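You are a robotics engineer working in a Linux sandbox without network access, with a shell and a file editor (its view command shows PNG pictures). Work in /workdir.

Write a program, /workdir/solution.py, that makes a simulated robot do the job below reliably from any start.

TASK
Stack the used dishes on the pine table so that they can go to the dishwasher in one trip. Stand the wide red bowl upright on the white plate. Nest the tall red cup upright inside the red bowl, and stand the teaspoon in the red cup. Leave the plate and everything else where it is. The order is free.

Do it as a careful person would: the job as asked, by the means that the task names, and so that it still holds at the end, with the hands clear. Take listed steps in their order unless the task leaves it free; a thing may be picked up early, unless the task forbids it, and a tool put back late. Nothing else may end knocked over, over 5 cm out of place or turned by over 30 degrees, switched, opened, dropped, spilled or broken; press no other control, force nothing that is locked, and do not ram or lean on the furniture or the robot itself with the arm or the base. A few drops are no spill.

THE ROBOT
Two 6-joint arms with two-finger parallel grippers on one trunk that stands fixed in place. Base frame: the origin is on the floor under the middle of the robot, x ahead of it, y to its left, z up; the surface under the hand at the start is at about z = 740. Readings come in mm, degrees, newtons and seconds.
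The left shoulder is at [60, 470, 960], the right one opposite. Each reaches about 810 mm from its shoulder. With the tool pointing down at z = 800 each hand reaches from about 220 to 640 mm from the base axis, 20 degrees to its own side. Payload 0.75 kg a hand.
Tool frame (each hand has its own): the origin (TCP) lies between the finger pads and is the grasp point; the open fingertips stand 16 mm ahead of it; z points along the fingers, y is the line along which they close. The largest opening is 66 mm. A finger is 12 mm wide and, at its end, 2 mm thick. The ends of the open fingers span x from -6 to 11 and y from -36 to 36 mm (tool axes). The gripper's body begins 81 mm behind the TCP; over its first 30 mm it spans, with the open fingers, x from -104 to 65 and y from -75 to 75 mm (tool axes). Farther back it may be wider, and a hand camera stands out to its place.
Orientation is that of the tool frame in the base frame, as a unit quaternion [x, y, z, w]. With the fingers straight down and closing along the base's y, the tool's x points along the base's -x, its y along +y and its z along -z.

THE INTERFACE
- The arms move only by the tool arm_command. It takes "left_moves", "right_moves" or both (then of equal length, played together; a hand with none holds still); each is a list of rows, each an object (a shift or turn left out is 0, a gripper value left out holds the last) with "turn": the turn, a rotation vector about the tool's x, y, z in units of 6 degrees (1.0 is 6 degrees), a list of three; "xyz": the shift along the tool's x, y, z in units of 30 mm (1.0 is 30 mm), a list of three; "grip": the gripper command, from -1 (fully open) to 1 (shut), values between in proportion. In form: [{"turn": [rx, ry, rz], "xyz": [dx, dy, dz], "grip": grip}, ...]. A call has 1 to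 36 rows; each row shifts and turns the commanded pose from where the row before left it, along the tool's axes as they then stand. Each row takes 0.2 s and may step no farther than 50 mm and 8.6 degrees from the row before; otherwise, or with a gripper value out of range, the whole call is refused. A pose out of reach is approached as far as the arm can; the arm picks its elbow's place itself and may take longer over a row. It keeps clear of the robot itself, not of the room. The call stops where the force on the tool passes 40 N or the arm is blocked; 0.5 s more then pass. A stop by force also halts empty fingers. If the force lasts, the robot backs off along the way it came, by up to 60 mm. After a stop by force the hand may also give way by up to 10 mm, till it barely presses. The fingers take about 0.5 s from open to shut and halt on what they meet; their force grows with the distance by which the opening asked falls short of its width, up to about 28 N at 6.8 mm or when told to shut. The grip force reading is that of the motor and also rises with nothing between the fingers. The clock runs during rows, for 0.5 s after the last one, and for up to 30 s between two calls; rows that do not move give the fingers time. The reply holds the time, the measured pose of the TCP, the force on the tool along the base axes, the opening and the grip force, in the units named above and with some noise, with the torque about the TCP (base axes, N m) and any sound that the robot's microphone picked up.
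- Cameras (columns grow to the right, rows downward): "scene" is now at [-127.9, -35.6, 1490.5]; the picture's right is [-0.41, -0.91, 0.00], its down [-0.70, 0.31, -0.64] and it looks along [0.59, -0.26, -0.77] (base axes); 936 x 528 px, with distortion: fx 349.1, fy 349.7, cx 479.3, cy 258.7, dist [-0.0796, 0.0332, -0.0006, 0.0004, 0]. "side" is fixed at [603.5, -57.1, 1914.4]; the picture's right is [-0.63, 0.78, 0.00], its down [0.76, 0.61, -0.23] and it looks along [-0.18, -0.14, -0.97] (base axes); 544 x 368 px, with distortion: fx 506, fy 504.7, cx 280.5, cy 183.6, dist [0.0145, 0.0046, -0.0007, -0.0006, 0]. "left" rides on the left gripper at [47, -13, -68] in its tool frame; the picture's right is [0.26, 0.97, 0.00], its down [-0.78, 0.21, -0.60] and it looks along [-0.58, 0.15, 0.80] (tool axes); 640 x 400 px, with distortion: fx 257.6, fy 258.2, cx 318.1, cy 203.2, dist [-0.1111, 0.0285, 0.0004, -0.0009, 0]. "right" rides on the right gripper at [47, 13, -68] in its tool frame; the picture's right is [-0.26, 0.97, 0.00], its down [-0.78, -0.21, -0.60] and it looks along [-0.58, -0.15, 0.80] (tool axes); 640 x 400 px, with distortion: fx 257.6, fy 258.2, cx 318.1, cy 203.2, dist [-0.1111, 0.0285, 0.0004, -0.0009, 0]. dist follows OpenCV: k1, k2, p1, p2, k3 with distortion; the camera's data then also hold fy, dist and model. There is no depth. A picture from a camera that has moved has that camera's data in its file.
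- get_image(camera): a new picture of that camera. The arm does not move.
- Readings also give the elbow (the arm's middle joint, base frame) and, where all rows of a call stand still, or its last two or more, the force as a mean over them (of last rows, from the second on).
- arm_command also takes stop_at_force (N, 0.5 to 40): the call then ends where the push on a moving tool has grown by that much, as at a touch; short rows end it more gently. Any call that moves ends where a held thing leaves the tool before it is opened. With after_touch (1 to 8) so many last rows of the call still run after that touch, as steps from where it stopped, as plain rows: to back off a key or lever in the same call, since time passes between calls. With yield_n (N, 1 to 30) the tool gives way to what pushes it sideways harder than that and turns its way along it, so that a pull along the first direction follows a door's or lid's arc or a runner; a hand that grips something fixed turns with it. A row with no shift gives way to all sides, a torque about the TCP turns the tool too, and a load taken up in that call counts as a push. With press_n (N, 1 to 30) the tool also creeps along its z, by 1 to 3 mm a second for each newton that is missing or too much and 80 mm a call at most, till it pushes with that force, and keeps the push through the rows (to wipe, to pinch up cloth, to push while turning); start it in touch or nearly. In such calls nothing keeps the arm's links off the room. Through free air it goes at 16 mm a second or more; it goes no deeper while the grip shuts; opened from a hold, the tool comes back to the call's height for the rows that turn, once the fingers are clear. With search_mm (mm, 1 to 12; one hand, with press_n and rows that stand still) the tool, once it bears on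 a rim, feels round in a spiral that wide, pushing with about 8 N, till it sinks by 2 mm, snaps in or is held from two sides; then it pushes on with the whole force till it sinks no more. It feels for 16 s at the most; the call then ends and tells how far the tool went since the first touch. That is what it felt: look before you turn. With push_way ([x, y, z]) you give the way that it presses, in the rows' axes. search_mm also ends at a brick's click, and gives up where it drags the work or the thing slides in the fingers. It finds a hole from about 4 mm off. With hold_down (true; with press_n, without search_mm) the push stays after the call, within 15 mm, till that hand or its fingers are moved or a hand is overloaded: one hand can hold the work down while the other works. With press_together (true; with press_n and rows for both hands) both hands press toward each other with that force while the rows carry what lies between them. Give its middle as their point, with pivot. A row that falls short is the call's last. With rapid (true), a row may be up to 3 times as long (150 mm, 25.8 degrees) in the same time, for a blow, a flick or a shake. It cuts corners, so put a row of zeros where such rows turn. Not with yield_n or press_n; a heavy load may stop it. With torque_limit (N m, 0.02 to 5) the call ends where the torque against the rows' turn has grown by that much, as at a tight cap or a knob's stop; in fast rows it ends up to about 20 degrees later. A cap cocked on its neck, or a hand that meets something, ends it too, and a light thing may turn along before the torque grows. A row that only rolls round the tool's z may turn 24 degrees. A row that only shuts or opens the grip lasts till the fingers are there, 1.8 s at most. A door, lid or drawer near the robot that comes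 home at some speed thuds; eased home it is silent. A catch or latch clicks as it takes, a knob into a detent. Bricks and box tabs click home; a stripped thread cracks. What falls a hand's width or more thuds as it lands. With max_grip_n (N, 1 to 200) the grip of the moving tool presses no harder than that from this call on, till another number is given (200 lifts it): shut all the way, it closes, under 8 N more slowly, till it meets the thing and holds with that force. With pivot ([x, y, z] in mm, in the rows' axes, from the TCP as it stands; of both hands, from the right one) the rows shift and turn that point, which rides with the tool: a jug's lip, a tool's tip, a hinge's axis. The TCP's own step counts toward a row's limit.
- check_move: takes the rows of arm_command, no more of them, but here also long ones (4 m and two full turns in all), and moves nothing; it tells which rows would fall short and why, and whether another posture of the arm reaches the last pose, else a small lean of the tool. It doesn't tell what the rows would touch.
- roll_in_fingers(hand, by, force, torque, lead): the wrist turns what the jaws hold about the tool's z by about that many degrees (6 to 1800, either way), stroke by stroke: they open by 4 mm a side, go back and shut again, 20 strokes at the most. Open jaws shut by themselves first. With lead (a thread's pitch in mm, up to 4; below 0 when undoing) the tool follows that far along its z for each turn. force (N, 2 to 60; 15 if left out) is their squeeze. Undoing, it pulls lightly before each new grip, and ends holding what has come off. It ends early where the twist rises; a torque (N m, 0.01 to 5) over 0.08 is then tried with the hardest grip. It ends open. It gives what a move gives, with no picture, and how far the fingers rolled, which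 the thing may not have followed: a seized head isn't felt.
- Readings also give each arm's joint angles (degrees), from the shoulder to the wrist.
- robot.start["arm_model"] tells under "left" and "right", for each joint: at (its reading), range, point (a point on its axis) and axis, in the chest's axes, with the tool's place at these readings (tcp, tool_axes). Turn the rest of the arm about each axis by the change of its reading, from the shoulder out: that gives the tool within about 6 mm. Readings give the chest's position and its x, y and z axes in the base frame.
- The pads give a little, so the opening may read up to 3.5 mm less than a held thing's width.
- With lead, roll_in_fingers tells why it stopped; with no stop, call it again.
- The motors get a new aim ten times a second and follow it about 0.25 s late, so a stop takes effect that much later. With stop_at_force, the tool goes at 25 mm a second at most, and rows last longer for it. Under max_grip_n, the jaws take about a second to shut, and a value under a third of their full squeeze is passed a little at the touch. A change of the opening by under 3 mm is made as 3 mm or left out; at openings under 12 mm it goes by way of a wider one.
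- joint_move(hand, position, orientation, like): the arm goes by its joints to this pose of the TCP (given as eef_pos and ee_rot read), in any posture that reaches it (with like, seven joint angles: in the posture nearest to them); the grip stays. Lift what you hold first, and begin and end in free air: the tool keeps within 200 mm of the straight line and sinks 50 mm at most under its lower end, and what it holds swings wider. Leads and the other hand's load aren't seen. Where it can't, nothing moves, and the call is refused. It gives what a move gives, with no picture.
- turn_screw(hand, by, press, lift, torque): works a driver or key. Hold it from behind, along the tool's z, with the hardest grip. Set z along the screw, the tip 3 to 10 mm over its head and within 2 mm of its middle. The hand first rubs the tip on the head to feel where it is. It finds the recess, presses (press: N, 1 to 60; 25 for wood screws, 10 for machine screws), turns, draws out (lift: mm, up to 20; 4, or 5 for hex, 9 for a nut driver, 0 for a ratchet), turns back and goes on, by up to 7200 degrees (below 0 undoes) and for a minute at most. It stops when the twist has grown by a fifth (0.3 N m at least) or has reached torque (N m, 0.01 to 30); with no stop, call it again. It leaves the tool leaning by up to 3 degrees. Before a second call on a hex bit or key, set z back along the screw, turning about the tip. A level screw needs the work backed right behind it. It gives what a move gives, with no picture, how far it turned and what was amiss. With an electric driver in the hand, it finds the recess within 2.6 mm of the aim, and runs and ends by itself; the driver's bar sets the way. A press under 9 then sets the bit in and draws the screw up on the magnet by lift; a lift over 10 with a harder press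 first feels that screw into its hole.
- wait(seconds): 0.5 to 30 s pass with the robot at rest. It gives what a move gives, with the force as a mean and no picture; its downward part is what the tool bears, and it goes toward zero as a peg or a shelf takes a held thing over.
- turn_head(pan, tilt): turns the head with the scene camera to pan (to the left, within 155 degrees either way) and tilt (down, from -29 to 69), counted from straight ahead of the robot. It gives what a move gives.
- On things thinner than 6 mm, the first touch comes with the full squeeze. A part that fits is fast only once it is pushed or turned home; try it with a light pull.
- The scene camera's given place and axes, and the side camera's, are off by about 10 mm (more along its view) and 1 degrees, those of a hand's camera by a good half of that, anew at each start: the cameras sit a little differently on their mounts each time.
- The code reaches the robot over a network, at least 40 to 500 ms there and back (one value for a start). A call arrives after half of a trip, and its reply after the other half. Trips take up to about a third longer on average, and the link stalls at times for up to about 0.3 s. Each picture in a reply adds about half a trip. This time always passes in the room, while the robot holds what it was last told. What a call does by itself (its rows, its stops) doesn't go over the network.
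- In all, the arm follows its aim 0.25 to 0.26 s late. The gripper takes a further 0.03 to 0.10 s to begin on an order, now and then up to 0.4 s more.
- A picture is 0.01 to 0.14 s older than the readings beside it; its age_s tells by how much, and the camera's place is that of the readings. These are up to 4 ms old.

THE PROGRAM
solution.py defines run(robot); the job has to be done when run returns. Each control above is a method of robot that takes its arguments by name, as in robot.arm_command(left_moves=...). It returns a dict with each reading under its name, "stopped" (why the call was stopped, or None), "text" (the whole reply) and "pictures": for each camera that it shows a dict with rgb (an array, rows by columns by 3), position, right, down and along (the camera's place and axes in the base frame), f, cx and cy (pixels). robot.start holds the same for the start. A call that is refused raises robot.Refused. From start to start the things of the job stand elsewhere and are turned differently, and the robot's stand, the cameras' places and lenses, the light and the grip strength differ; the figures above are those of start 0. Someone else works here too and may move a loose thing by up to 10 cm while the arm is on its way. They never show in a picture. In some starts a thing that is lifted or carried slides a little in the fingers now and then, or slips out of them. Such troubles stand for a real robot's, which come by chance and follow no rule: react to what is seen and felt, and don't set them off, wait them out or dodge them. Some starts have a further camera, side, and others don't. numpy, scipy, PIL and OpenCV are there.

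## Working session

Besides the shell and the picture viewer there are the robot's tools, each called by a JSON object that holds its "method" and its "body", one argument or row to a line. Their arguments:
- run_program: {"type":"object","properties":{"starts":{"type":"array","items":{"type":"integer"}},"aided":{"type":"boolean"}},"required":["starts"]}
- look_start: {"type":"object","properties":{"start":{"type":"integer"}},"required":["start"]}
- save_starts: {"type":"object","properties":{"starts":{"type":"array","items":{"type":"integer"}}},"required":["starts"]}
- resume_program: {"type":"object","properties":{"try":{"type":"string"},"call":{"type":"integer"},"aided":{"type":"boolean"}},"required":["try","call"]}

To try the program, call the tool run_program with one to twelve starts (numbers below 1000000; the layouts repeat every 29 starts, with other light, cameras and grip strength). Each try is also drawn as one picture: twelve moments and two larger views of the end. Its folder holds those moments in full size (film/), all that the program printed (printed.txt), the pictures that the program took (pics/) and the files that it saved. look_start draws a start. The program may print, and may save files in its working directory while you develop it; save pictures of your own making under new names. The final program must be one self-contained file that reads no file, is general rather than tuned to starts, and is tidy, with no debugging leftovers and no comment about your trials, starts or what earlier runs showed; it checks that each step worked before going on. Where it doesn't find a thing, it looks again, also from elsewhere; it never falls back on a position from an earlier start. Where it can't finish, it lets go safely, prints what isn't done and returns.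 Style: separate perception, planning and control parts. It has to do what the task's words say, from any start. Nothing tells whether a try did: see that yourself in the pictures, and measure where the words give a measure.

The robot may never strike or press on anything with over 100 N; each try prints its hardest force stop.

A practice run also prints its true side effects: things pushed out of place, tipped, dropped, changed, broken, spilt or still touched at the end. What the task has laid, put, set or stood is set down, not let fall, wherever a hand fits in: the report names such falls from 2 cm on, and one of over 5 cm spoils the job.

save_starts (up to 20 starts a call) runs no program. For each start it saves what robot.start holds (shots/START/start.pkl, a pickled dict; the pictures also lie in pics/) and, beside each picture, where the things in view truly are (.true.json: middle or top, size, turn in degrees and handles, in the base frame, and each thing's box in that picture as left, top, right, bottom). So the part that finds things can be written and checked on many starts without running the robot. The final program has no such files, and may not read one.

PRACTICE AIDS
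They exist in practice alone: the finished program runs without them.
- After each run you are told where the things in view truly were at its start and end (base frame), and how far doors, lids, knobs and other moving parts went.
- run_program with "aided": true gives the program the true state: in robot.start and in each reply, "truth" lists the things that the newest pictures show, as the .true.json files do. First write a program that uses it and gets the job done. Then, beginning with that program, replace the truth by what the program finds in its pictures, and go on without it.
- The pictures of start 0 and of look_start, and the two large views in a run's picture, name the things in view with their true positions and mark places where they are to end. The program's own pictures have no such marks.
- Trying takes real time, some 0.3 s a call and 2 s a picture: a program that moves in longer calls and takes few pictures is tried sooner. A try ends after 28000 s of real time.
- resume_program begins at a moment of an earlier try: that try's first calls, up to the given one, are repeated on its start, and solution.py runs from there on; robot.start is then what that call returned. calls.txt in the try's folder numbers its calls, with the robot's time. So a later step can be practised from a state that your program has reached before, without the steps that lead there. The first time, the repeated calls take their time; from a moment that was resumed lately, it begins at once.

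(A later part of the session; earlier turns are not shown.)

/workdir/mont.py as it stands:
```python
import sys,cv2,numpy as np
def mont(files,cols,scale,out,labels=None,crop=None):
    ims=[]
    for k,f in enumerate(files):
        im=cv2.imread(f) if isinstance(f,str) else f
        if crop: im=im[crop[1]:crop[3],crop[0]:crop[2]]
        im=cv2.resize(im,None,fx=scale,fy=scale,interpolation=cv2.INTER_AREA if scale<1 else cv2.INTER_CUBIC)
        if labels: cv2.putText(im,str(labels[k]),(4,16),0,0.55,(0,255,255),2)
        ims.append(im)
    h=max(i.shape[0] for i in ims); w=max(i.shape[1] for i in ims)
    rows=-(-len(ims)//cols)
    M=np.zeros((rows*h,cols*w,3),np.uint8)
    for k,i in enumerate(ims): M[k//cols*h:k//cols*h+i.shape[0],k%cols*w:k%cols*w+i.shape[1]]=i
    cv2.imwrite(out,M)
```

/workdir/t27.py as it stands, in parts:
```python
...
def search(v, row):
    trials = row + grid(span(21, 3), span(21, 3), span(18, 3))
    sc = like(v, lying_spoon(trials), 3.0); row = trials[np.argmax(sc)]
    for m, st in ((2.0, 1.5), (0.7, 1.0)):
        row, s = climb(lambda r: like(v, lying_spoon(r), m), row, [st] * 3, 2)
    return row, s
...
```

View /workdir/v/a.png

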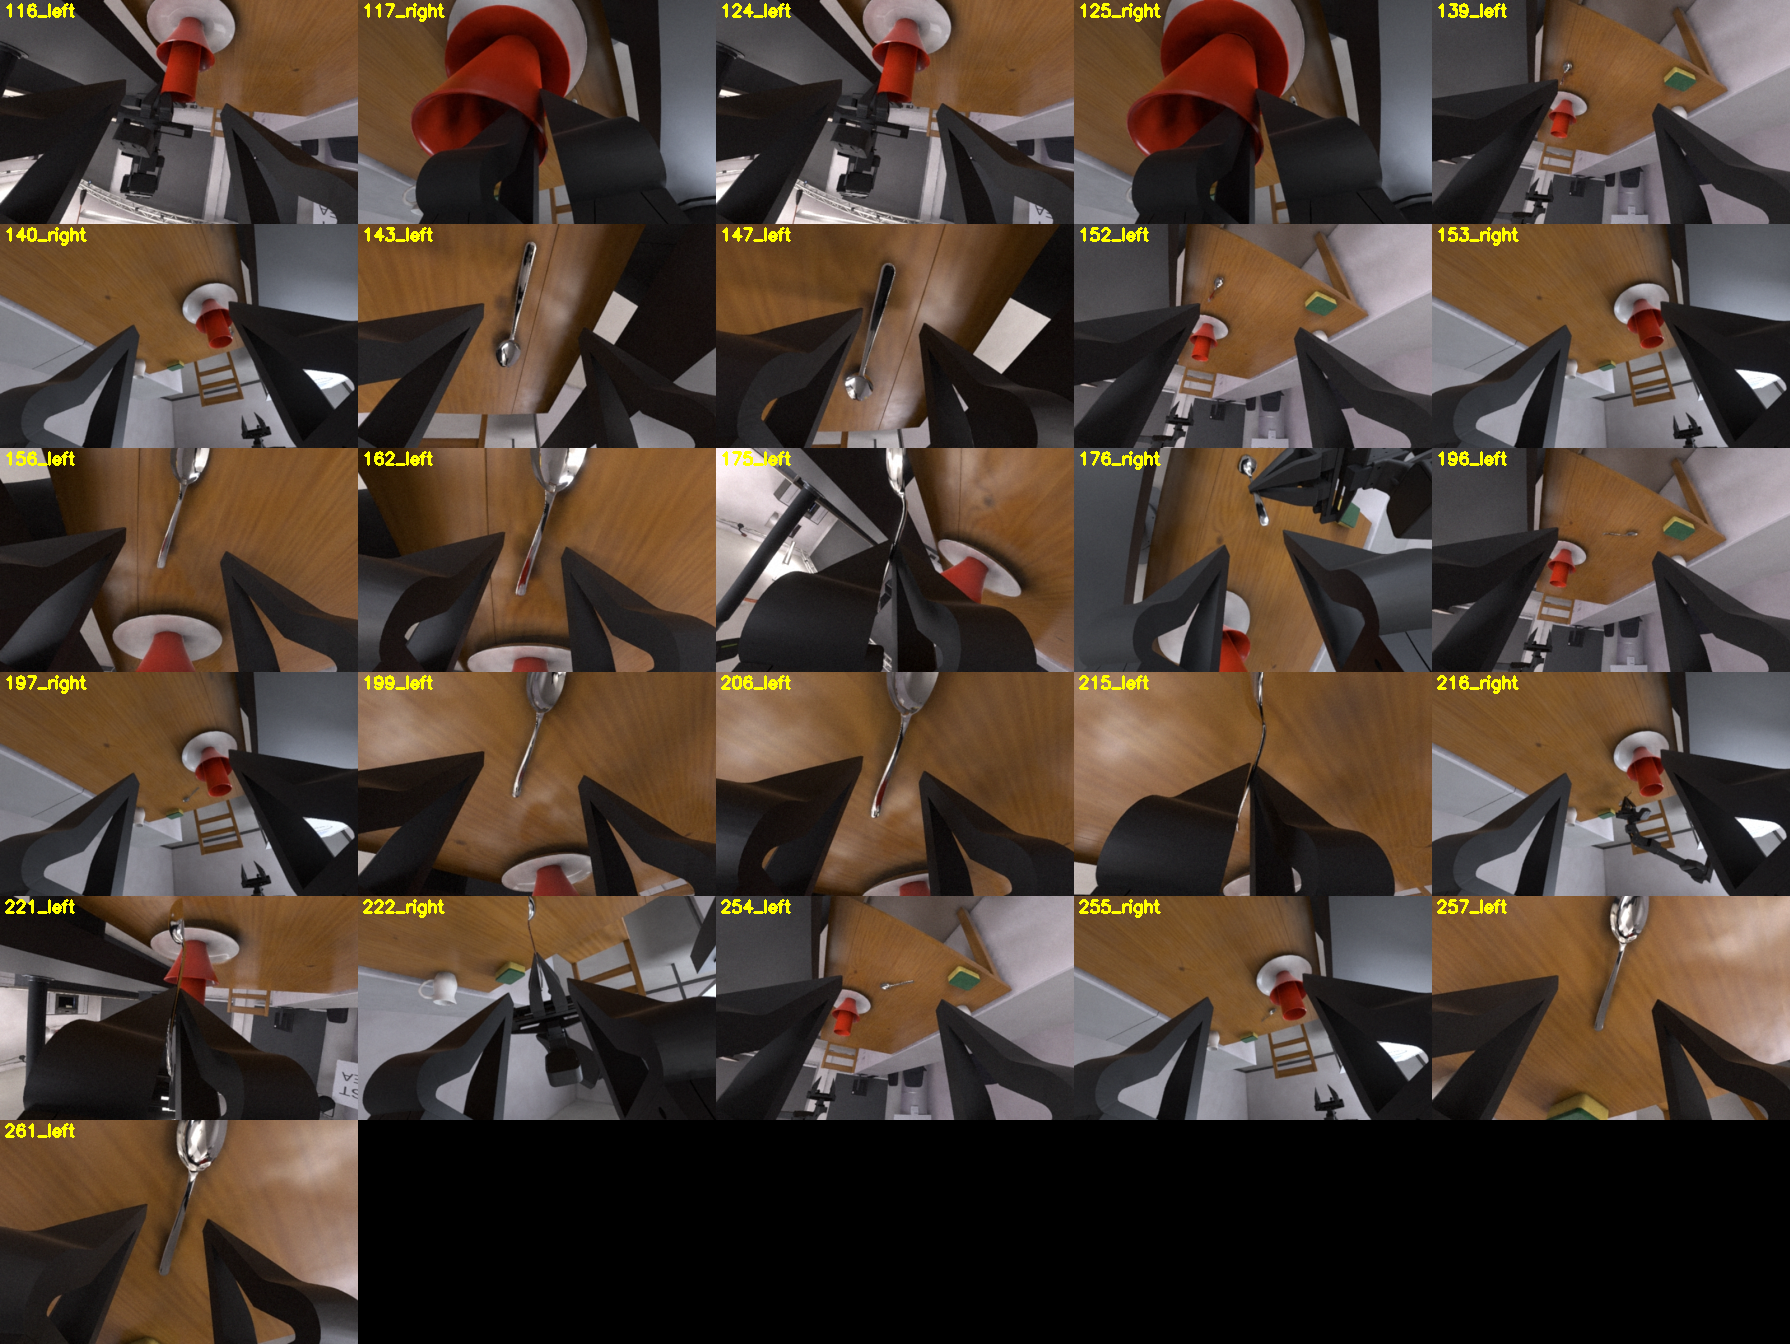

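```bash
cd /workdir; python3 - <<'EOF'
import glob,re,numpy as np
rows=[]
for f in sorted(glob.glob('runs/0[3-6]*/out.txt')):
    L=open(f).read().split('\n')
    for i,ln in enumerate(L):
        if 'fit' in ln and i and 'other_views' in L[i-1]:
            m=re.search(r"cup \[(.*?)\] t([\d.]+) \S+ err\[.*?\] T(\d+)",ln)
            b=re.search(r"bowl \[(.*?)\] t([\d.]+) \S+ err\[.*?\] T(\d+)",ln)
            if m and b and float(m.group(1).split()[2])>755:
                rows.append((f.split('/')[1],float(m.group(2)),float(m.group(3)),float(b.group(2)),float(b.group(3))))
a=np.array([r[1:] for r in rows]); print(len(a))
print('true tilt hist',np.bincount(a[:,1].astype(int)))
print('meas-true',np.percentile(a[:,0]-a[:,1],[0,1,10,50,90,99,100]).round(1))
print('bowl meas',np.percentile(a[:,2],[50,90,99,100]),np.bincount(a[:,3].astype(int)))
print([r for r in rows if r[1]>3 or r[2]>3])
from mont import mont
import cv2
d='runs/064_start4003/pics/'
sel=['172_scene','187_scene','233_scene','256_scene','173_left','188_left','234_left','257_left','174_right','189_right','235_right','258_right']
ims=[]
for n in sel:
    im=cv2.imread(d+n+'.png')
    im=cv2.resize(im[210:410,290:490],None,fx=2,fy=2,interpolation=cv2.INTER_CUBIC) if 'scene' in n else im[:,120:520]
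    ims.append(im)
mont(ims,4,1,'v/a.png',sel)
EOF
```

```text
290
true tilt hist [136 111  27   4   5   1   3   2   0   0   0   0   0   0   0   0   0   0
   0   0   0   0   0   1]
meas-true [-0.8 -0.6 -0.2  0.5  1.3  1.9  2. ]
bowl meas [0.5 0.8 1.  1.1] [290]
[('032_start119', 23.0, 23.0, 0.5, 0.0), ('032_start122', 6.0, 6.0, 0.4, 0.0), ('032_start122', 6.1, 6.0, 0.2, 0.0), ('032_start122', 6.4, 6.0, 0.4, 0.0), ('036_start0', 3.8, 4.0, 0.9, 0.0), ('036_start0', 3.9, 4.0, 0.8, 0.0), ('036_start0', 3.9, 4.0, 0.6, 0.0), ('036_start0', 3.8, 4.0, 0.8, 0.0), ('036_start0', 3.8, 4.0, 0.6, 0.0), ('040_start57', 3.1, 2.0, 0.8, 0.0), ('040_start57', 3.1, 2.0, 0.6, 0.0), ('040_start57', 3.1, 2.0, 0.8, 0.0), ('044_start169', 7.0, 7.0, 0.5, 0.0), ('044_start169', 7.6, 7.0, 0.5, 0.0), ('049_start1017', 3.3, 3.0, 0.9, 0.0), ('050_start182', 3.8, 3.0, 0.6, 0.0), ('050_start187', 3.5, 3.0, 0.2, 0.0), ('063_start48211', 5.2, 5.0, 0.1, 0.0)]
```

View /workdir/v/a.png

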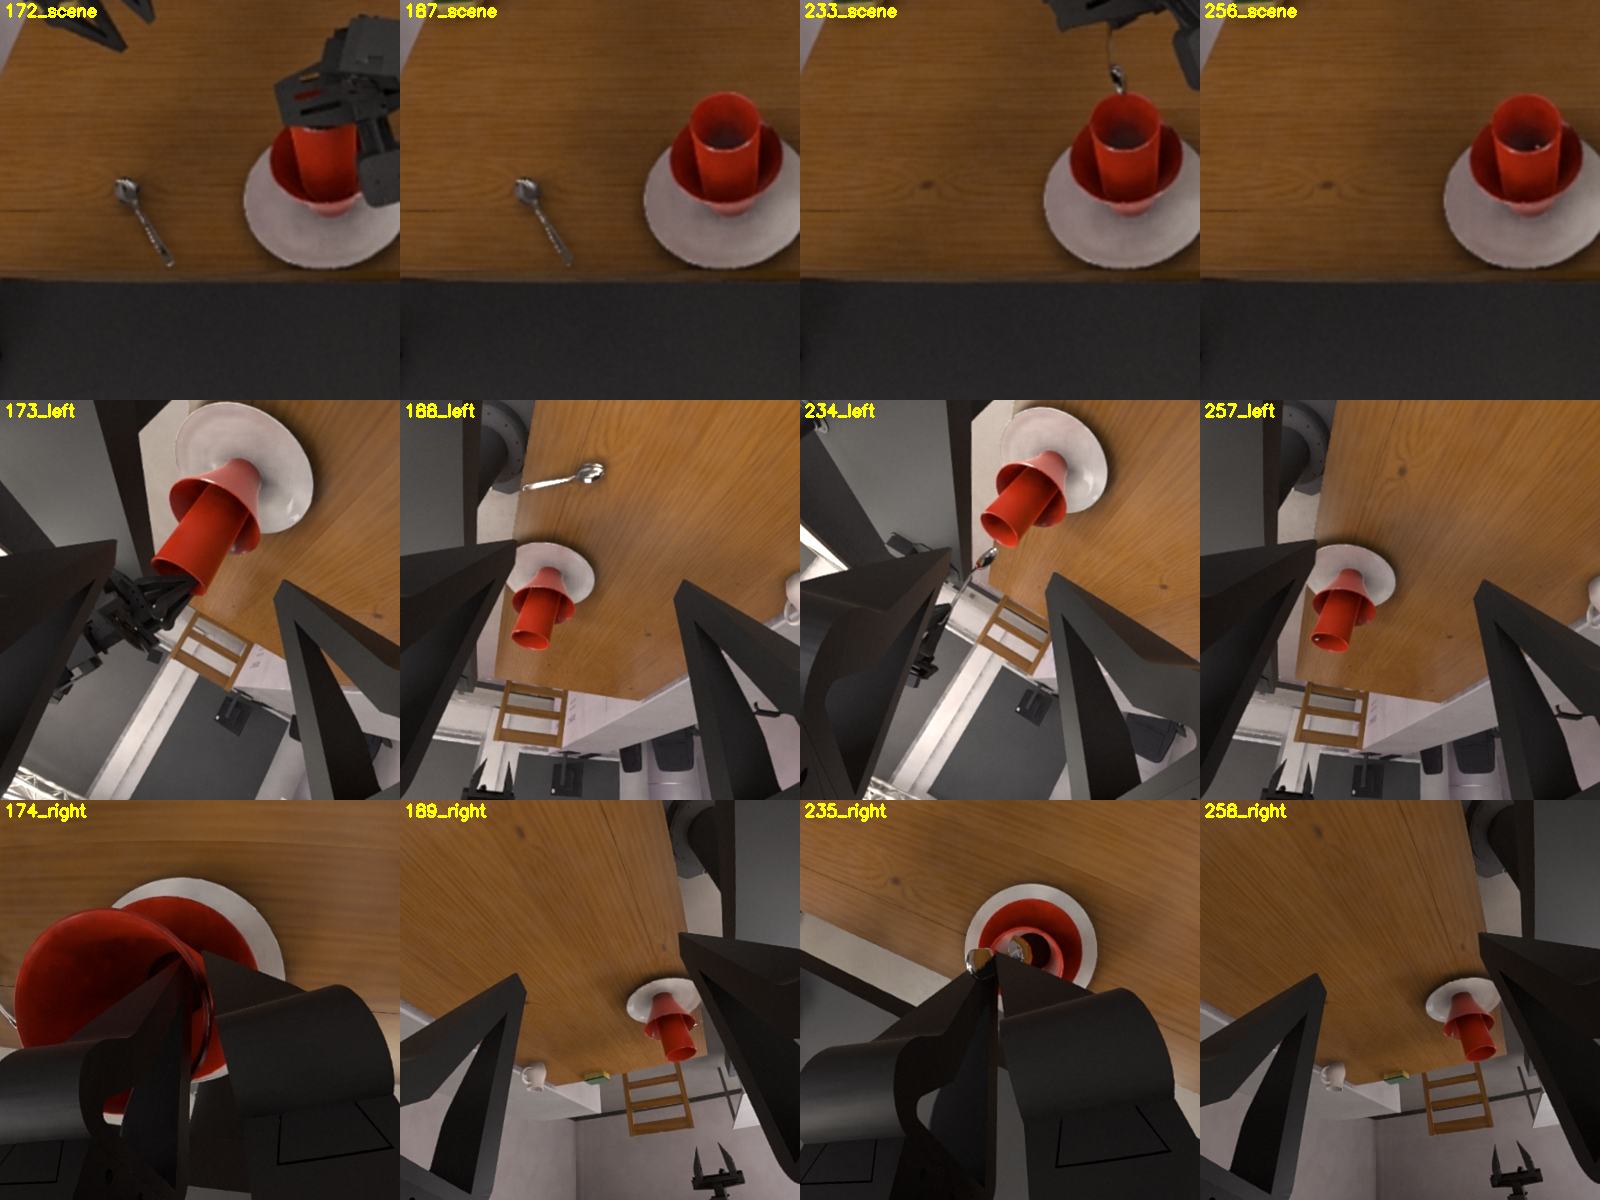

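```bash
cd /workdir && cmp solution.py final_064.py && wc -l solution.py src/p*.py && cat src/p5_job.py
```

```text
  2264 solution.py
   365 src/p1_geometry.py
   680 src/p2_perception.py
   503 src/p3_planning.py
   197 src/p4_control.py
   519 src/p5_job.py
  4528 total
# ======================================================================================
# The job
# ======================================================================================

ROUNDS = 20  # the most steps that are tried, repeats included
STEPS = {BOWL: "standing the bowl on the plate", CUP: "nesting the cup upright in the bowl"}
LAST_GAP = 11.0  # at this height over its seat a dish is centred for the last time


class Job:
    def __init__(self, robot):
        self.body = Body(robot)
        self.rig, self.arms = self.body.rig, self.body.arms
        self.planner = Planner(self.rig)
        self.scene = Scene()
        self.load = None
        self.table_votes, self.table = 0, None
        self.doubted = []  # poses at which the spoon seemed to lie but was not felt
        self.head = None  # where the scene camera is, once the cameras are calibrated
        self.setbacks = 0  # rounds that have failed in a row
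        self.spoon_let_go = self.was_unstacked = False

    def work(self):
        """Look, do the next step that is not done, and so on until all are done."""
        for _ in range(ROUNDS):
            self.planner.variety = min(3.0 * max(self.setbacks - 1, 0), 9)
            try:
                self.withdraw()
                step = self.next_step()
                if step is None:
                    print("Done: the bowl is on the plate, the cup in the bowl and the spoon in the cup.")
                    return
                step()
                self.setbacks = 0
            except Exception as trouble:  # whatever it was, the next round begins by emptying the hands safely
                print(f"Trying again: {trouble}")
                self.setbacks += 1
        self.give_up()

    def next_step(self):
        """Look at the table and tell what is to be done next, if anything."""
        if self.head is None:
            self.calibrate()
        views = self.survey()
        spoon_within = partial(self.scene.spoon_near, self.scene.dishes[PLATE].foot)
        if not self.scene.seated(BOWL):
            return self.move_spoon if spoon_within(BOWL.rim + 15) else partial(self.move_dish, BOWL)
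        if not self.scene.seated(CUP):
            return partial(self.move_dish, CUP)
        if self.spoon_let_go or self.scene.spoon is None or spoon_within(PLATE.rim):  # shadows there may pass for it
            if self.spoon_stands(views):
                return None
            self.spoon_let_go = False
            self.see_spoon(views)
        if self.setbacks >= 3 and not self.was_unstacked and (self.scene.spoon is None or spoon_within(BOWL.rim + 15)):
            return self.unstack
        self.seek_spoon(views)
        return self.move_spoon

    def give_up(self):
        """Empty the hands, take a last look and tell what is not done."""
        for attempt in range(4):
            try:
                if attempt and self.load:
                    self.let_go()
                self.withdraw()
                self.see_dishes(self.look(), (PLATE, BOWL, CUP), insist=False)
                break
            except Exception as trouble:
                print(f"Could not withdraw: {trouble}")
        last = "making sure that the spoon stands in the cup" if self.spoon_let_go else "standing the spoon in the cup"
        print("Not done: " + "; ".join([STEPS[shape] for shape in self.scene.unseated()] + [last]) + ".")

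    def let_go(self):
        """Lower what is held straight down until it rests on something, and open the hand."""
        arm, sunk = self.arms[self.load.side], []
        for _ in range(20):
            sunk.append(arm.touch_down())
            if len(sunk) > 2 and sum(sunk[-3:]) < 8:  # the joints' friction alone may stall it once or twice
                break
        arm.grip(OPENING[CUP])
        self.load = None

    # ---- Holding ---------------------------------------------------------------------

    def take_hold(self, load):
        """Shut the fingers; unless they plainly meet a rim or the spoon, open them again on the spot."""
        arm = self.arms[load.side]
        opening, self.load = arm.opening, load
        arm.grip(0)
        if not (arm.pinches() and arm.opening < THICKEST):
            arm.grip(opening)
            self.load = None
            raise Trouble(f"the {load.side} hand has no good grip")

    def holds(self):
        """Whether the load is in the hand. A thin thing may sink into the pads, so in doubt the cameras decide."""
        shape, arm = self.load.shape, self.arms[self.load.side]
        if arm.pinches():
            return True
        if shape is None:
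            return find_held_spoon(self.look(), arm.pose, self.load.grip)[1] > 2 * SPOON_SEEN
        return shape in self.see_dishes(self.look()) and shape.distance(carry(self.load.grip, PINCH[None]))[0] < 6

    def check_hold(self):
        if not self.holds():
            raise Trouble(f"the {self.load.side} hand has lost its load")

    # ---- Moving about ----------------------------------------------------------------

    def travel(self, side, joints, pace=FAST, load=None):
        arm, other = self.arms[side], self.arms[other_side(side)]
        start = arm.command - arm.trim
        if not np.allclose(joints, start, atol=1):
            path = self.planner.travel(side, start, joints, self.scene, arm.opening, other.joints, load)
            arm.trim = SAG
            arm.follow(path, pace)
        if load is None:
            arm.renew_command()

    def withdraw(self):
        """Set down whatever is held and bring both arms home with open hands, the lower one first."""
        self.part_hands()
        if self.load and (self.load.shape is None or self.holds()):  # the spoon may be there unseen
            self.put_aside(self.arms[self.load.side].pose)
        self.load = None
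        for side in sorted(SIDES, key=lambda side: self.arms[side].pose[2, 3]):
            self.travel(side, self.planner.home(side))
            if self.arms[side].opening < FULL_OPENING - 3:
                self.arms[side].grip(FULL_OPENING)

    def part_hands(self):
        """If the hands are close together, side by side or tip to tip, draw away each one that holds nothing."""
        for side, arm in self.arms.items():
            if self.load and self.load.side == side:
                continue
            other = self.arms[other_side(side)]
            gap = self.planner.apart(side, arm.joints, other.joints)
            if gap < 45 and angle_between(arm.pose[:3, 2], other.pose[:3, 2]) < 20:
                arm.step_aside()
            elif gap < 25:
                arm.back_off()

    def watch(self, plan, target, start):
        """Bring the free hand to where it sees the place of the work."""
        side = other_side(plan.side)
        joints, sweep = self.arms[side].joints, np.r_[[self.arms[plan.side].joints], plan.sweep[::3], plan.sweep[-1:]]
        self.travel(side, self.planner.lookout(side, joints, target, sweep, self.scene, self.head, [target, start]))

    # ---- Looking ---------------------------------------------------------------------

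    def look(self, cameras=("scene", *SIDES)):
        return [self.body.look(camera) for camera in cameras]

    def see_dishes(self, views, needed=(), insist=True):
        """Bring the dishes in the scene up to date; the needed ones should be in sight."""
        held = None
        if self.load and self.load.shape:
            tool = self.arms[self.load.side].pose
            held = Dish(self.load.shape, tool @ inverse(self.load.grip), (6, 6, 5))
        found = find_dishes(self.rig, views, self.scene.dishes, held, needed)
        self.scene.dishes.update(found)
        if held and held.shape in found:
            self.load.grip = inverse(found[held.shape].pose) @ self.arms[self.load.side].pose
        for shape in needed:
            if insist and shape not in found:
                raise Trouble(f"the {shape.name} is not in sight")
        return found

    def see_stack(self, views):
        """Make sure that the dishes still stand in one another. Returns the cup."""
        cup = self.see_dishes(views, [CUP])[CUP]
        if self.scene.unseated():
            raise Trouble("the stack has been disturbed")
        return cup

    def see_spoon(self, views):
        pose, score = find_spoon(views, self.table, self.scene.dishes[PLATE], self.doubted)
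        self.scene.spoon = pose if score > 1.2 * SPOON_SEEN * np.sqrt(len(views)) else None

    def calibrate(self):
        """Learn where the hands and cameras truly are, from several views of the dishes."""
        for pan in (0, 25, -25):
            self.body.turn_head(pan, HEAD_TILT)
            overview = self.body.look("scene")
            if len(self.see_dishes([overview])) == 3:
                break
        if len(self.scene.dishes) < 2:
            raise Trouble("the dishes are not in sight")
        middle = np.mean([dish.foot for dish in self.scene.dishes.values()], 0) + 40 * Z
        views = [overview]
        for side, arm in self.arms.items():
            used, other = [], self.arms[other_side(side)]
            for _ in range(3):
                if used:
                    self.travel(side, self.planner.new_viewpoint(side, middle, used, self.scene, other.joints))
                used.append(arm.joints)
                views.append(self.body.look(side))
                displacement, contrast = find_mount(views[-1], arm.kinematics.forward(arm.joints), arm.opening)
                if contrast > 0.35:
                    self.rig.learn_mount(side, displacement)
                dishes = list(self.scene.dishes.values())
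                turns = [np.zeros(3), self.rig.aim(views[-1], dishes)]
                fitted, _ = self.rig.fit([overview, views[-1]], dishes, True, turns)
                self.scene.dishes = {dish.shape: dish for dish in fitted}
            self.travel(side, self.planner.home(side))
        for view in views:
            self.rig.place(view)
        self.table_votes = witnesses(views[1:], FLOOR_PLAN, self.scene.dishes.values())
        self.head = overview.eye

    def other_views(self):
        """Fresh views from other places, one after the other; both hands stay at home between them."""
        middle = np.array([450, 0, TABLE_Z + 40])
        used = {side: [self.planner.home(side)] for side in SIDES}
        for side, across in zip(SIDES * 3, (150, -150, -50, 50, 300, -300)):
            used[side].append(self.planner.new_viewpoint(side, middle + across * Y, used[side], self.scene,
                                                         self.arms[other_side(side)].joints))
            self.travel(side, used[side][-1])
            view = self.body.look(side)
            self.travel(side, self.planner.home(side))
            yield view

    def survey(self):
        """Find the dishes, the table, the spoon if it shows, and the other things. Returns the views."""
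        views = self.look()
        elsewhere = self.other_views()
        while len(self.see_dishes(views, (PLATE, BOWL, CUP), insist=False)) < 3:
            views.append(next(elsewhere, None))
            if views[-1] is None:
                raise Trouble("not all dishes are in sight")
        dishes = self.scene.dishes.values()
        self.table_votes = self.table_votes + witnesses(views, FLOOR_PLAN, dishes)
        self.table = find_table(*self.table_votes)
        self.scene.clutter = find_clutter(views, self.table, dishes)
        self.scene.spots = FLOOR_PLAN[::4, ::4][(self.table[::4, ::4] > 90) & (FLOOR_PLAN[::4, ::4, 0] < 650)]
        self.see_spoon(views)
        return views

    def seek_spoon(self, views):
        """Add views from other places for as long as the spoon does not show."""
        elsewhere = self.other_views()
        while self.scene.spoon is None:
            views.append(next(elsewhere, None))
            if views[-1] is None:
                raise Trouble("the spoon is not in sight")
            self.see_spoon(views)

    def spoon_stands(self, views):
        """Look into the cup from above. What the hands see from there is added to the views."""
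        for side, joints in self.planner.views_into(self.scene.dishes[CUP], self.scene):
            self.travel(side, joints)
            overview, top_view = self.look(("scene", side))
            views.append(top_view)
            cup = self.see_stack([overview, top_view])
            self.travel(side, self.planner.home(side))
            cover = floor_cover(top_view, cup)
            if cover is not None and cover > 0.1:
                return True
        return False

    # ---- Dishes ----------------------------------------------------------------------

    def move_dish(self, shape):
        if shape is BOWL and self.scene.rests_in(CUP, BOWL):
            return self.move_aside(CUP)
        dish, seat = self.scene.dishes[shape], self.scene.seat(shape)
        plan = self.planner.dish_transfer(dish, seat, self.scene)
        if plan is None:
            return self.move_aside(shape)
        if plan.slack < 8 + 6 * self.setbacks:  # it may go better in two legs
            relay = self.planner.dish_relay(dish, self.scene)
            if relay is not None and relay.slack > plan.slack + 4:
                return self.move_aside(shape, relay)
        self.watch(plan, seat + 0.6 * shape.height * Z, dish.foot + 40 * Z)
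        self.take_dish(shape, plan)
        self.seat_dish(shape, plan.goal @ plan.grip)

    def move_aside(self, shape, plan=None):
        """Stand a dish on the table, where it can well be taken again."""
        dish = self.scene.dishes[shape]
        plan = plan or self.planner.dish_relay(dish, self.scene)
        if plan is None:
            raise Trouble(f"no hand can take the {shape.name}")
        self.watch(plan, plan.goal[:3, 3] + 0.6 * shape.height * Z, dish.foot + 40 * Z)
        self.take_dish(shape, plan)
        self.stand_dish(plan.goal[:3, 3], plan.goal @ plan.grip)

    def unstack(self):
        """Clear the plate, since the bowl may cover the spoon."""
        for shape in (CUP, BOWL):
            self.move_aside(shape)
            self.withdraw()
            self.survey()
        self.was_unstacked, self.doubted = True, []

    def take_dish(self, shape, plan):
        arm = self.arms[plan.side]

        def checked(tolerance):
            """The pose that the dish will take in the fingers, after another look."""
            before = self.scene.dishes[shape].pose
            dish = self.see_dishes(self.look(("scene", plan.side)), [shape])[shape]
            if dish.moved_from(before) > tolerance:
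                raise Trouble(f"the {shape.name} has moved")
            return dish.pose @ plan.tipping

        standoff = self.scene.dishes[shape].pose @ plan.tipping @ plan.standoff
        self.travel(plan.side, self.rig.joints_for(plan.side, standoff))
        pose = checked(20)
        arm.grip(OPENING[shape])
        arm.reach(pose @ plan.standoff, tolerance=4)
        arm.reach(pose @ plan.grip, tolerance=3.5)
        pose = checked(10)
        arm.settle(pose @ plan.grip, tolerance=3)
        self.take_hold(Load(plan.side, shape, inverse(pose) @ arm.pose))
        arm.reach(shift(20 * Z) @ arm.pose, tolerance=6)

    def carry_dish(self, pose):
        arm, other = self.arms[self.load.side], self.arms[other_side(self.load.side)]
        start = arm.pose @ inverse(self.load.grip)
        arm.follow(self.planner.carry_route(self.load, start, pose, self.scene, other.joints), STEADY)

    def seat_dish(self, shape, aim):
        """Carry the held dish over its support, looking again at every stop, and set it down."""
        support, arm = SUPPORT[shape], self.arms[self.load.side]
        for stop in range(10):
            self.check_hold()
            dish = self.see_dishes(self.look(), [shape, support])[shape]
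            if support in SUPPORT and not self.scene.seated(support):
                raise Trouble(f"the {support.name} has left its place")
            seat = self.scene.seat(shape)
            aside, height = np.hypot(*(dish.foot - seat)[:2]), (dish.foot - seat)[2]
            far = aside > 18 or dish.tilt > 15
            goal = self.planner.dish_landing(self.load, seat, self.scene, aim, HOVER[shape] if far else 0)
            aim = goal @ self.load.grip
            if far:
                self.carry_dish(shift(HOVER[shape] * Z) @ goal)
            elif height > LAST_GAP + 6 or max(aside, dish.tilt) > 1.5 + 0.1 * PLAY[shape] + 0.3 * max(stop - 4, 0):
                if height > 3 * LAST_GAP:
                    arm.reach(shift(height * Z) @ aim, tolerance=4)
                arm.reach(shift(max(height / 4, LAST_GAP) * Z) @ aim, tolerance=1.5)
            elif support is PLATE:
                return self.set_dish_down(goal)
            else:  # a press on the bowl's sloping wall would tip it
                arm.reach(shift(min(2 + 2 * aside - height, 0) * Z) @ arm.pose, CREEP, tries=2)
                return self.release_dish()
        raise Trouble(f"the {shape.name} does not come to rest over the {support.name}")

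    def set_dish_down(self, goal):
        """Lower the held dish by feel onto something flat."""
        shape, arm = self.load.shape, self.arms[self.load.side]
        for slack in (4, 6, 9):
            arm.touch_down()
            self.check_hold()
            dish = self.see_dishes(self.look(), [shape])[shape]
            if dish.foot[2] - goal[2, 3] < slack:
                return self.release_dish()
        raise Trouble(f"the {shape.name} does not go down")

    def release_dish(self):
        shape, grip, arm = self.load.shape, self.load.grip, self.arms[self.load.side]
        arm.grip(OPENING[shape])
        self.load = None
        arm.rise_to(arm.pose @ inverse(grip) @ shift(APPROACH * rim_way(shape, grip)) @ grip)

    def put_aside(self, aim):
        """Set the held thing down on a free part of the table, with the tool near its aim."""
        side, shape = self.load.side, self.load.shape
        self.travel(other_side(side), self.planner.home(other_side(side)))
        if shape:
            return self.stand_dish(self.planner.free_spots(shape, self.scene.without(shape), 60), aim)
        goal = self.planner.table_landing(self.load, self.scene, aim)
        if goal is None:
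            return self.let_go()
        self.lay_spoon(goal)

    def stand_dish(self, spots, aim):
        """Stand the held dish on the table, at the spot that keeps the tool nearest to its aim."""
        shape, arm = self.load.shape, self.arms[self.load.side]
        for height in (30, 10):
            self.check_hold()
            self.see_dishes(self.look(), [shape], insist=False)
            goal = self.planner.dish_landing(self.load, spots, self.scene, aim, height)
            aim = goal @ self.load.grip
            if height > 10:
                self.carry_dish(shift(height * Z) @ goal)
            arm.reach(shift(height * Z) @ aim, tolerance=3)
        self.set_dish_down(goal)

    # ---- The spoon -------------------------------------------------------------------

    def move_spoon(self):
        """Stand the spoon in the cup; if it lies badly for that, or the stack is not ready, lay it elsewhere."""
        insertions = {side: self.planner.insertions(side, self.scene) for side in SIDES}
        direct = None if self.scene.unseated() else self.planner.spoon_pickup(self.scene, insertions)
        plan = direct or self.planner.spoon_relocation(self.scene, insertions)
        self.doubted.append(self.scene.spoon)
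        if plan is None:
            raise Trouble("no hand can take the spoon")
        self.take_spoon(plan)
        rolled = self.arms[plan.side].opening < EDGEWISE
        if rolled:
            self.load.grip = self.seen_grip(self.look())
        if direct is None:
            return self.put_aside(plan.goal @ plan.grip) if rolled else self.lay_spoon(plan.goal)
        onward = self.hand_over(insertions[other_side(plan.side)])
        self.watch(onward, self.scene.dishes[CUP].foot + CUP.height * Z, self.scene.dishes[CUP].foot + 240 * Z)
        self.stand_spoon(onward.goal)

    def take_spoon(self, plan):
        arm, plate = self.arms[plan.side], self.scene.dishes[PLATE]
        cramped = headroom(self.scene.spoon @ plan.grip, self.scene, FULL_OPENING) < 15
        if cramped:
            arm.grip(SPOON_OPENING)
        self.travel(plan.side, self.rig.joints_for(plan.side, self.scene.spoon @ plan.standoff))
        pose, score = confirm_spoon(self.look([plan.side]), self.scene.spoon, plate, 21)
        if score < SPOON_SEEN:
            raise Trouble("the spoon does not lie as it seemed to")
        if self.planner.table_merit(plan.side, (pose @ plan.grip)[None], self.scene) < -4:
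            raise Trouble("the spoon has moved")
        if not cramped:
            arm.grip(40)
        arm.reach(shift(14 * Z) @ pose @ plan.grip, tolerance=3)
        pose, closer_score = confirm_spoon(self.look([plan.side]), pose, plate, 3)
        if closer_score < 0.6 * score:
            raise Trouble("the spoon has moved")
        arm.grip(SPOON_OPENING)
        arm.reach(shift(8 * Z) @ pose @ plan.grip, tolerance=3)
        arm.touch_down()
        arm.ease_off()
        deeper = max((pose @ plan.grip - arm.pose)[2, 3], 0)  # under a propped spoon the tips find the table lower down
        self.take_hold(Load(plan.side, None, shift(-deeper * Z) @ plan.grip))
        self.doubted.clear()
        arm.line(spoon_lift(pose, self.scene.dishes[BOWL]) @ arm.pose, SLOW)
        self.check_hold()

    def carry_spoon(self, pose):
        side = self.load.side
        self.travel(side, self.rig.joints_for(side, pose @ self.load.grip), STEADY, self.load)

    def lay_spoon(self, goal):
        arm, grip = self.arms[self.load.side], self.load.grip
        self.carry_spoon(shift(45 * Z) @ goal)
        arm.reach(shift(12 * Z) @ goal @ grip, tolerance=4)
        arm.touch_down()
        arm.ease_off()
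        arm.grip(SPOON_OPENING)
        self.load = None
        arm.rise_to(shift(50 * Z) @ arm.pose)

    def seen_grip(self, views):
        arm = self.arms[self.load.side]
        return find_pinch(views, arm.pose, self.load.grip, arm.opening > EDGEWISE)

    def hand_over(self, insertions):
        """Pass the spoon to the other hand, which takes it by the handle. Returns that hand's plan."""
        giver, taker = self.arms[self.load.side], self.arms[other_side(self.load.side)]
        pose, plan = self.planner.handover(self.load, giver.pose @ inverse(self.load.grip), insertions, self.scene)
        if plan is None:
            raise Trouble("the spoon cannot be handed over")
        self.carry_spoon(pose)
        self.check_hold()
        taker.grip(HANDOVER_OPENING)
        self.travel(taker.side, self.rig.joints_for(taker.side, giver.pose @ inverse(self.load.grip) @ plan.standoff))
        self.check_hold()
        before, self.load.grip = self.load.grip, self.seen_grip(self.look())
        if angle_between(before[:3, 1], self.load.grip[:3, 1]) > 50 or hands_gap(self.load.grip, plan.grip) < 6:
            raise Trouble("the spoon has shifted in the fingers")
        pose = giver.pose @ inverse(self.load.grip)
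        taker.close_in(pose @ plan.standoff, pose @ plan.grip, tolerance=2.5)
        taker.grip(0)
        if not (taker.pinches() and taker.opening < 2 * EDGEWISE):  # while both hold it, it may sit askew
            raise Trouble(f"the {taker.side} hand has missed the handle")
        self.load = Load(taker.side, None, inverse(pose) @ taker.pose)
        giver.back_off()
        self.check_hold()
        self.load.grip = self.seen_grip(self.look())
        return plan

    def spoon_landing(self):
        """Look at the cup and at how the spoon hangs. Returns its grip and where to let it go."""
        side, arm = self.load.side, self.arms[self.load.side]
        views = self.look()
        self.see_stack(views)
        for grip in (self.seen_grip([view for view in views if view.camera != side]), self.load.grip):
            goal = self.planner.cup_landing(replace(self.load, grip=grip), self.scene, arm.pose)
            if goal is not None:
                return grip, goal
        raise Trouble(f"the {side} hand cannot bring the spoon into the cup")

    def stand_spoon(self, goal):
        """Carry the held spoon over the cup, centre its tip, and lower it in."""
        arm = self.arms[self.load.side]
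        self.carry_spoon(over_cup(self.scene.dishes[CUP], goal))
        for _ in range(5):
            self.check_hold()
            grip, goal = self.spoon_landing()
            hover = over_cup(self.scene.dishes[CUP], goal) @ grip
            miss = np.linalg.norm(np.subtract(*carry(np.array([hover, arm.pose]) @ inverse(grip), SPOON_TIP[None])))
            if miss > 40:
                self.carry_spoon(hover @ inverse(self.load.grip))
                continue
            arm.reach(hover, tolerance=3)
            if miss < 14:
                break
        else:
            raise Trouble("the spoon does not come to rest over the cup")
        self.check_hold()
        self.spoon_let_go = True
        arm.reach(shift(20 * Z) @ goal @ grip, tolerance=2.5)
        arm.reach(goal @ grip, CREEP, tries=2)
        arm.grip(SPOON_RELEASE)
        self.load = None
        arm.rise_to(shift(60 * Z) @ arm.pose)


def run(robot):
    Job(robot).work()
```

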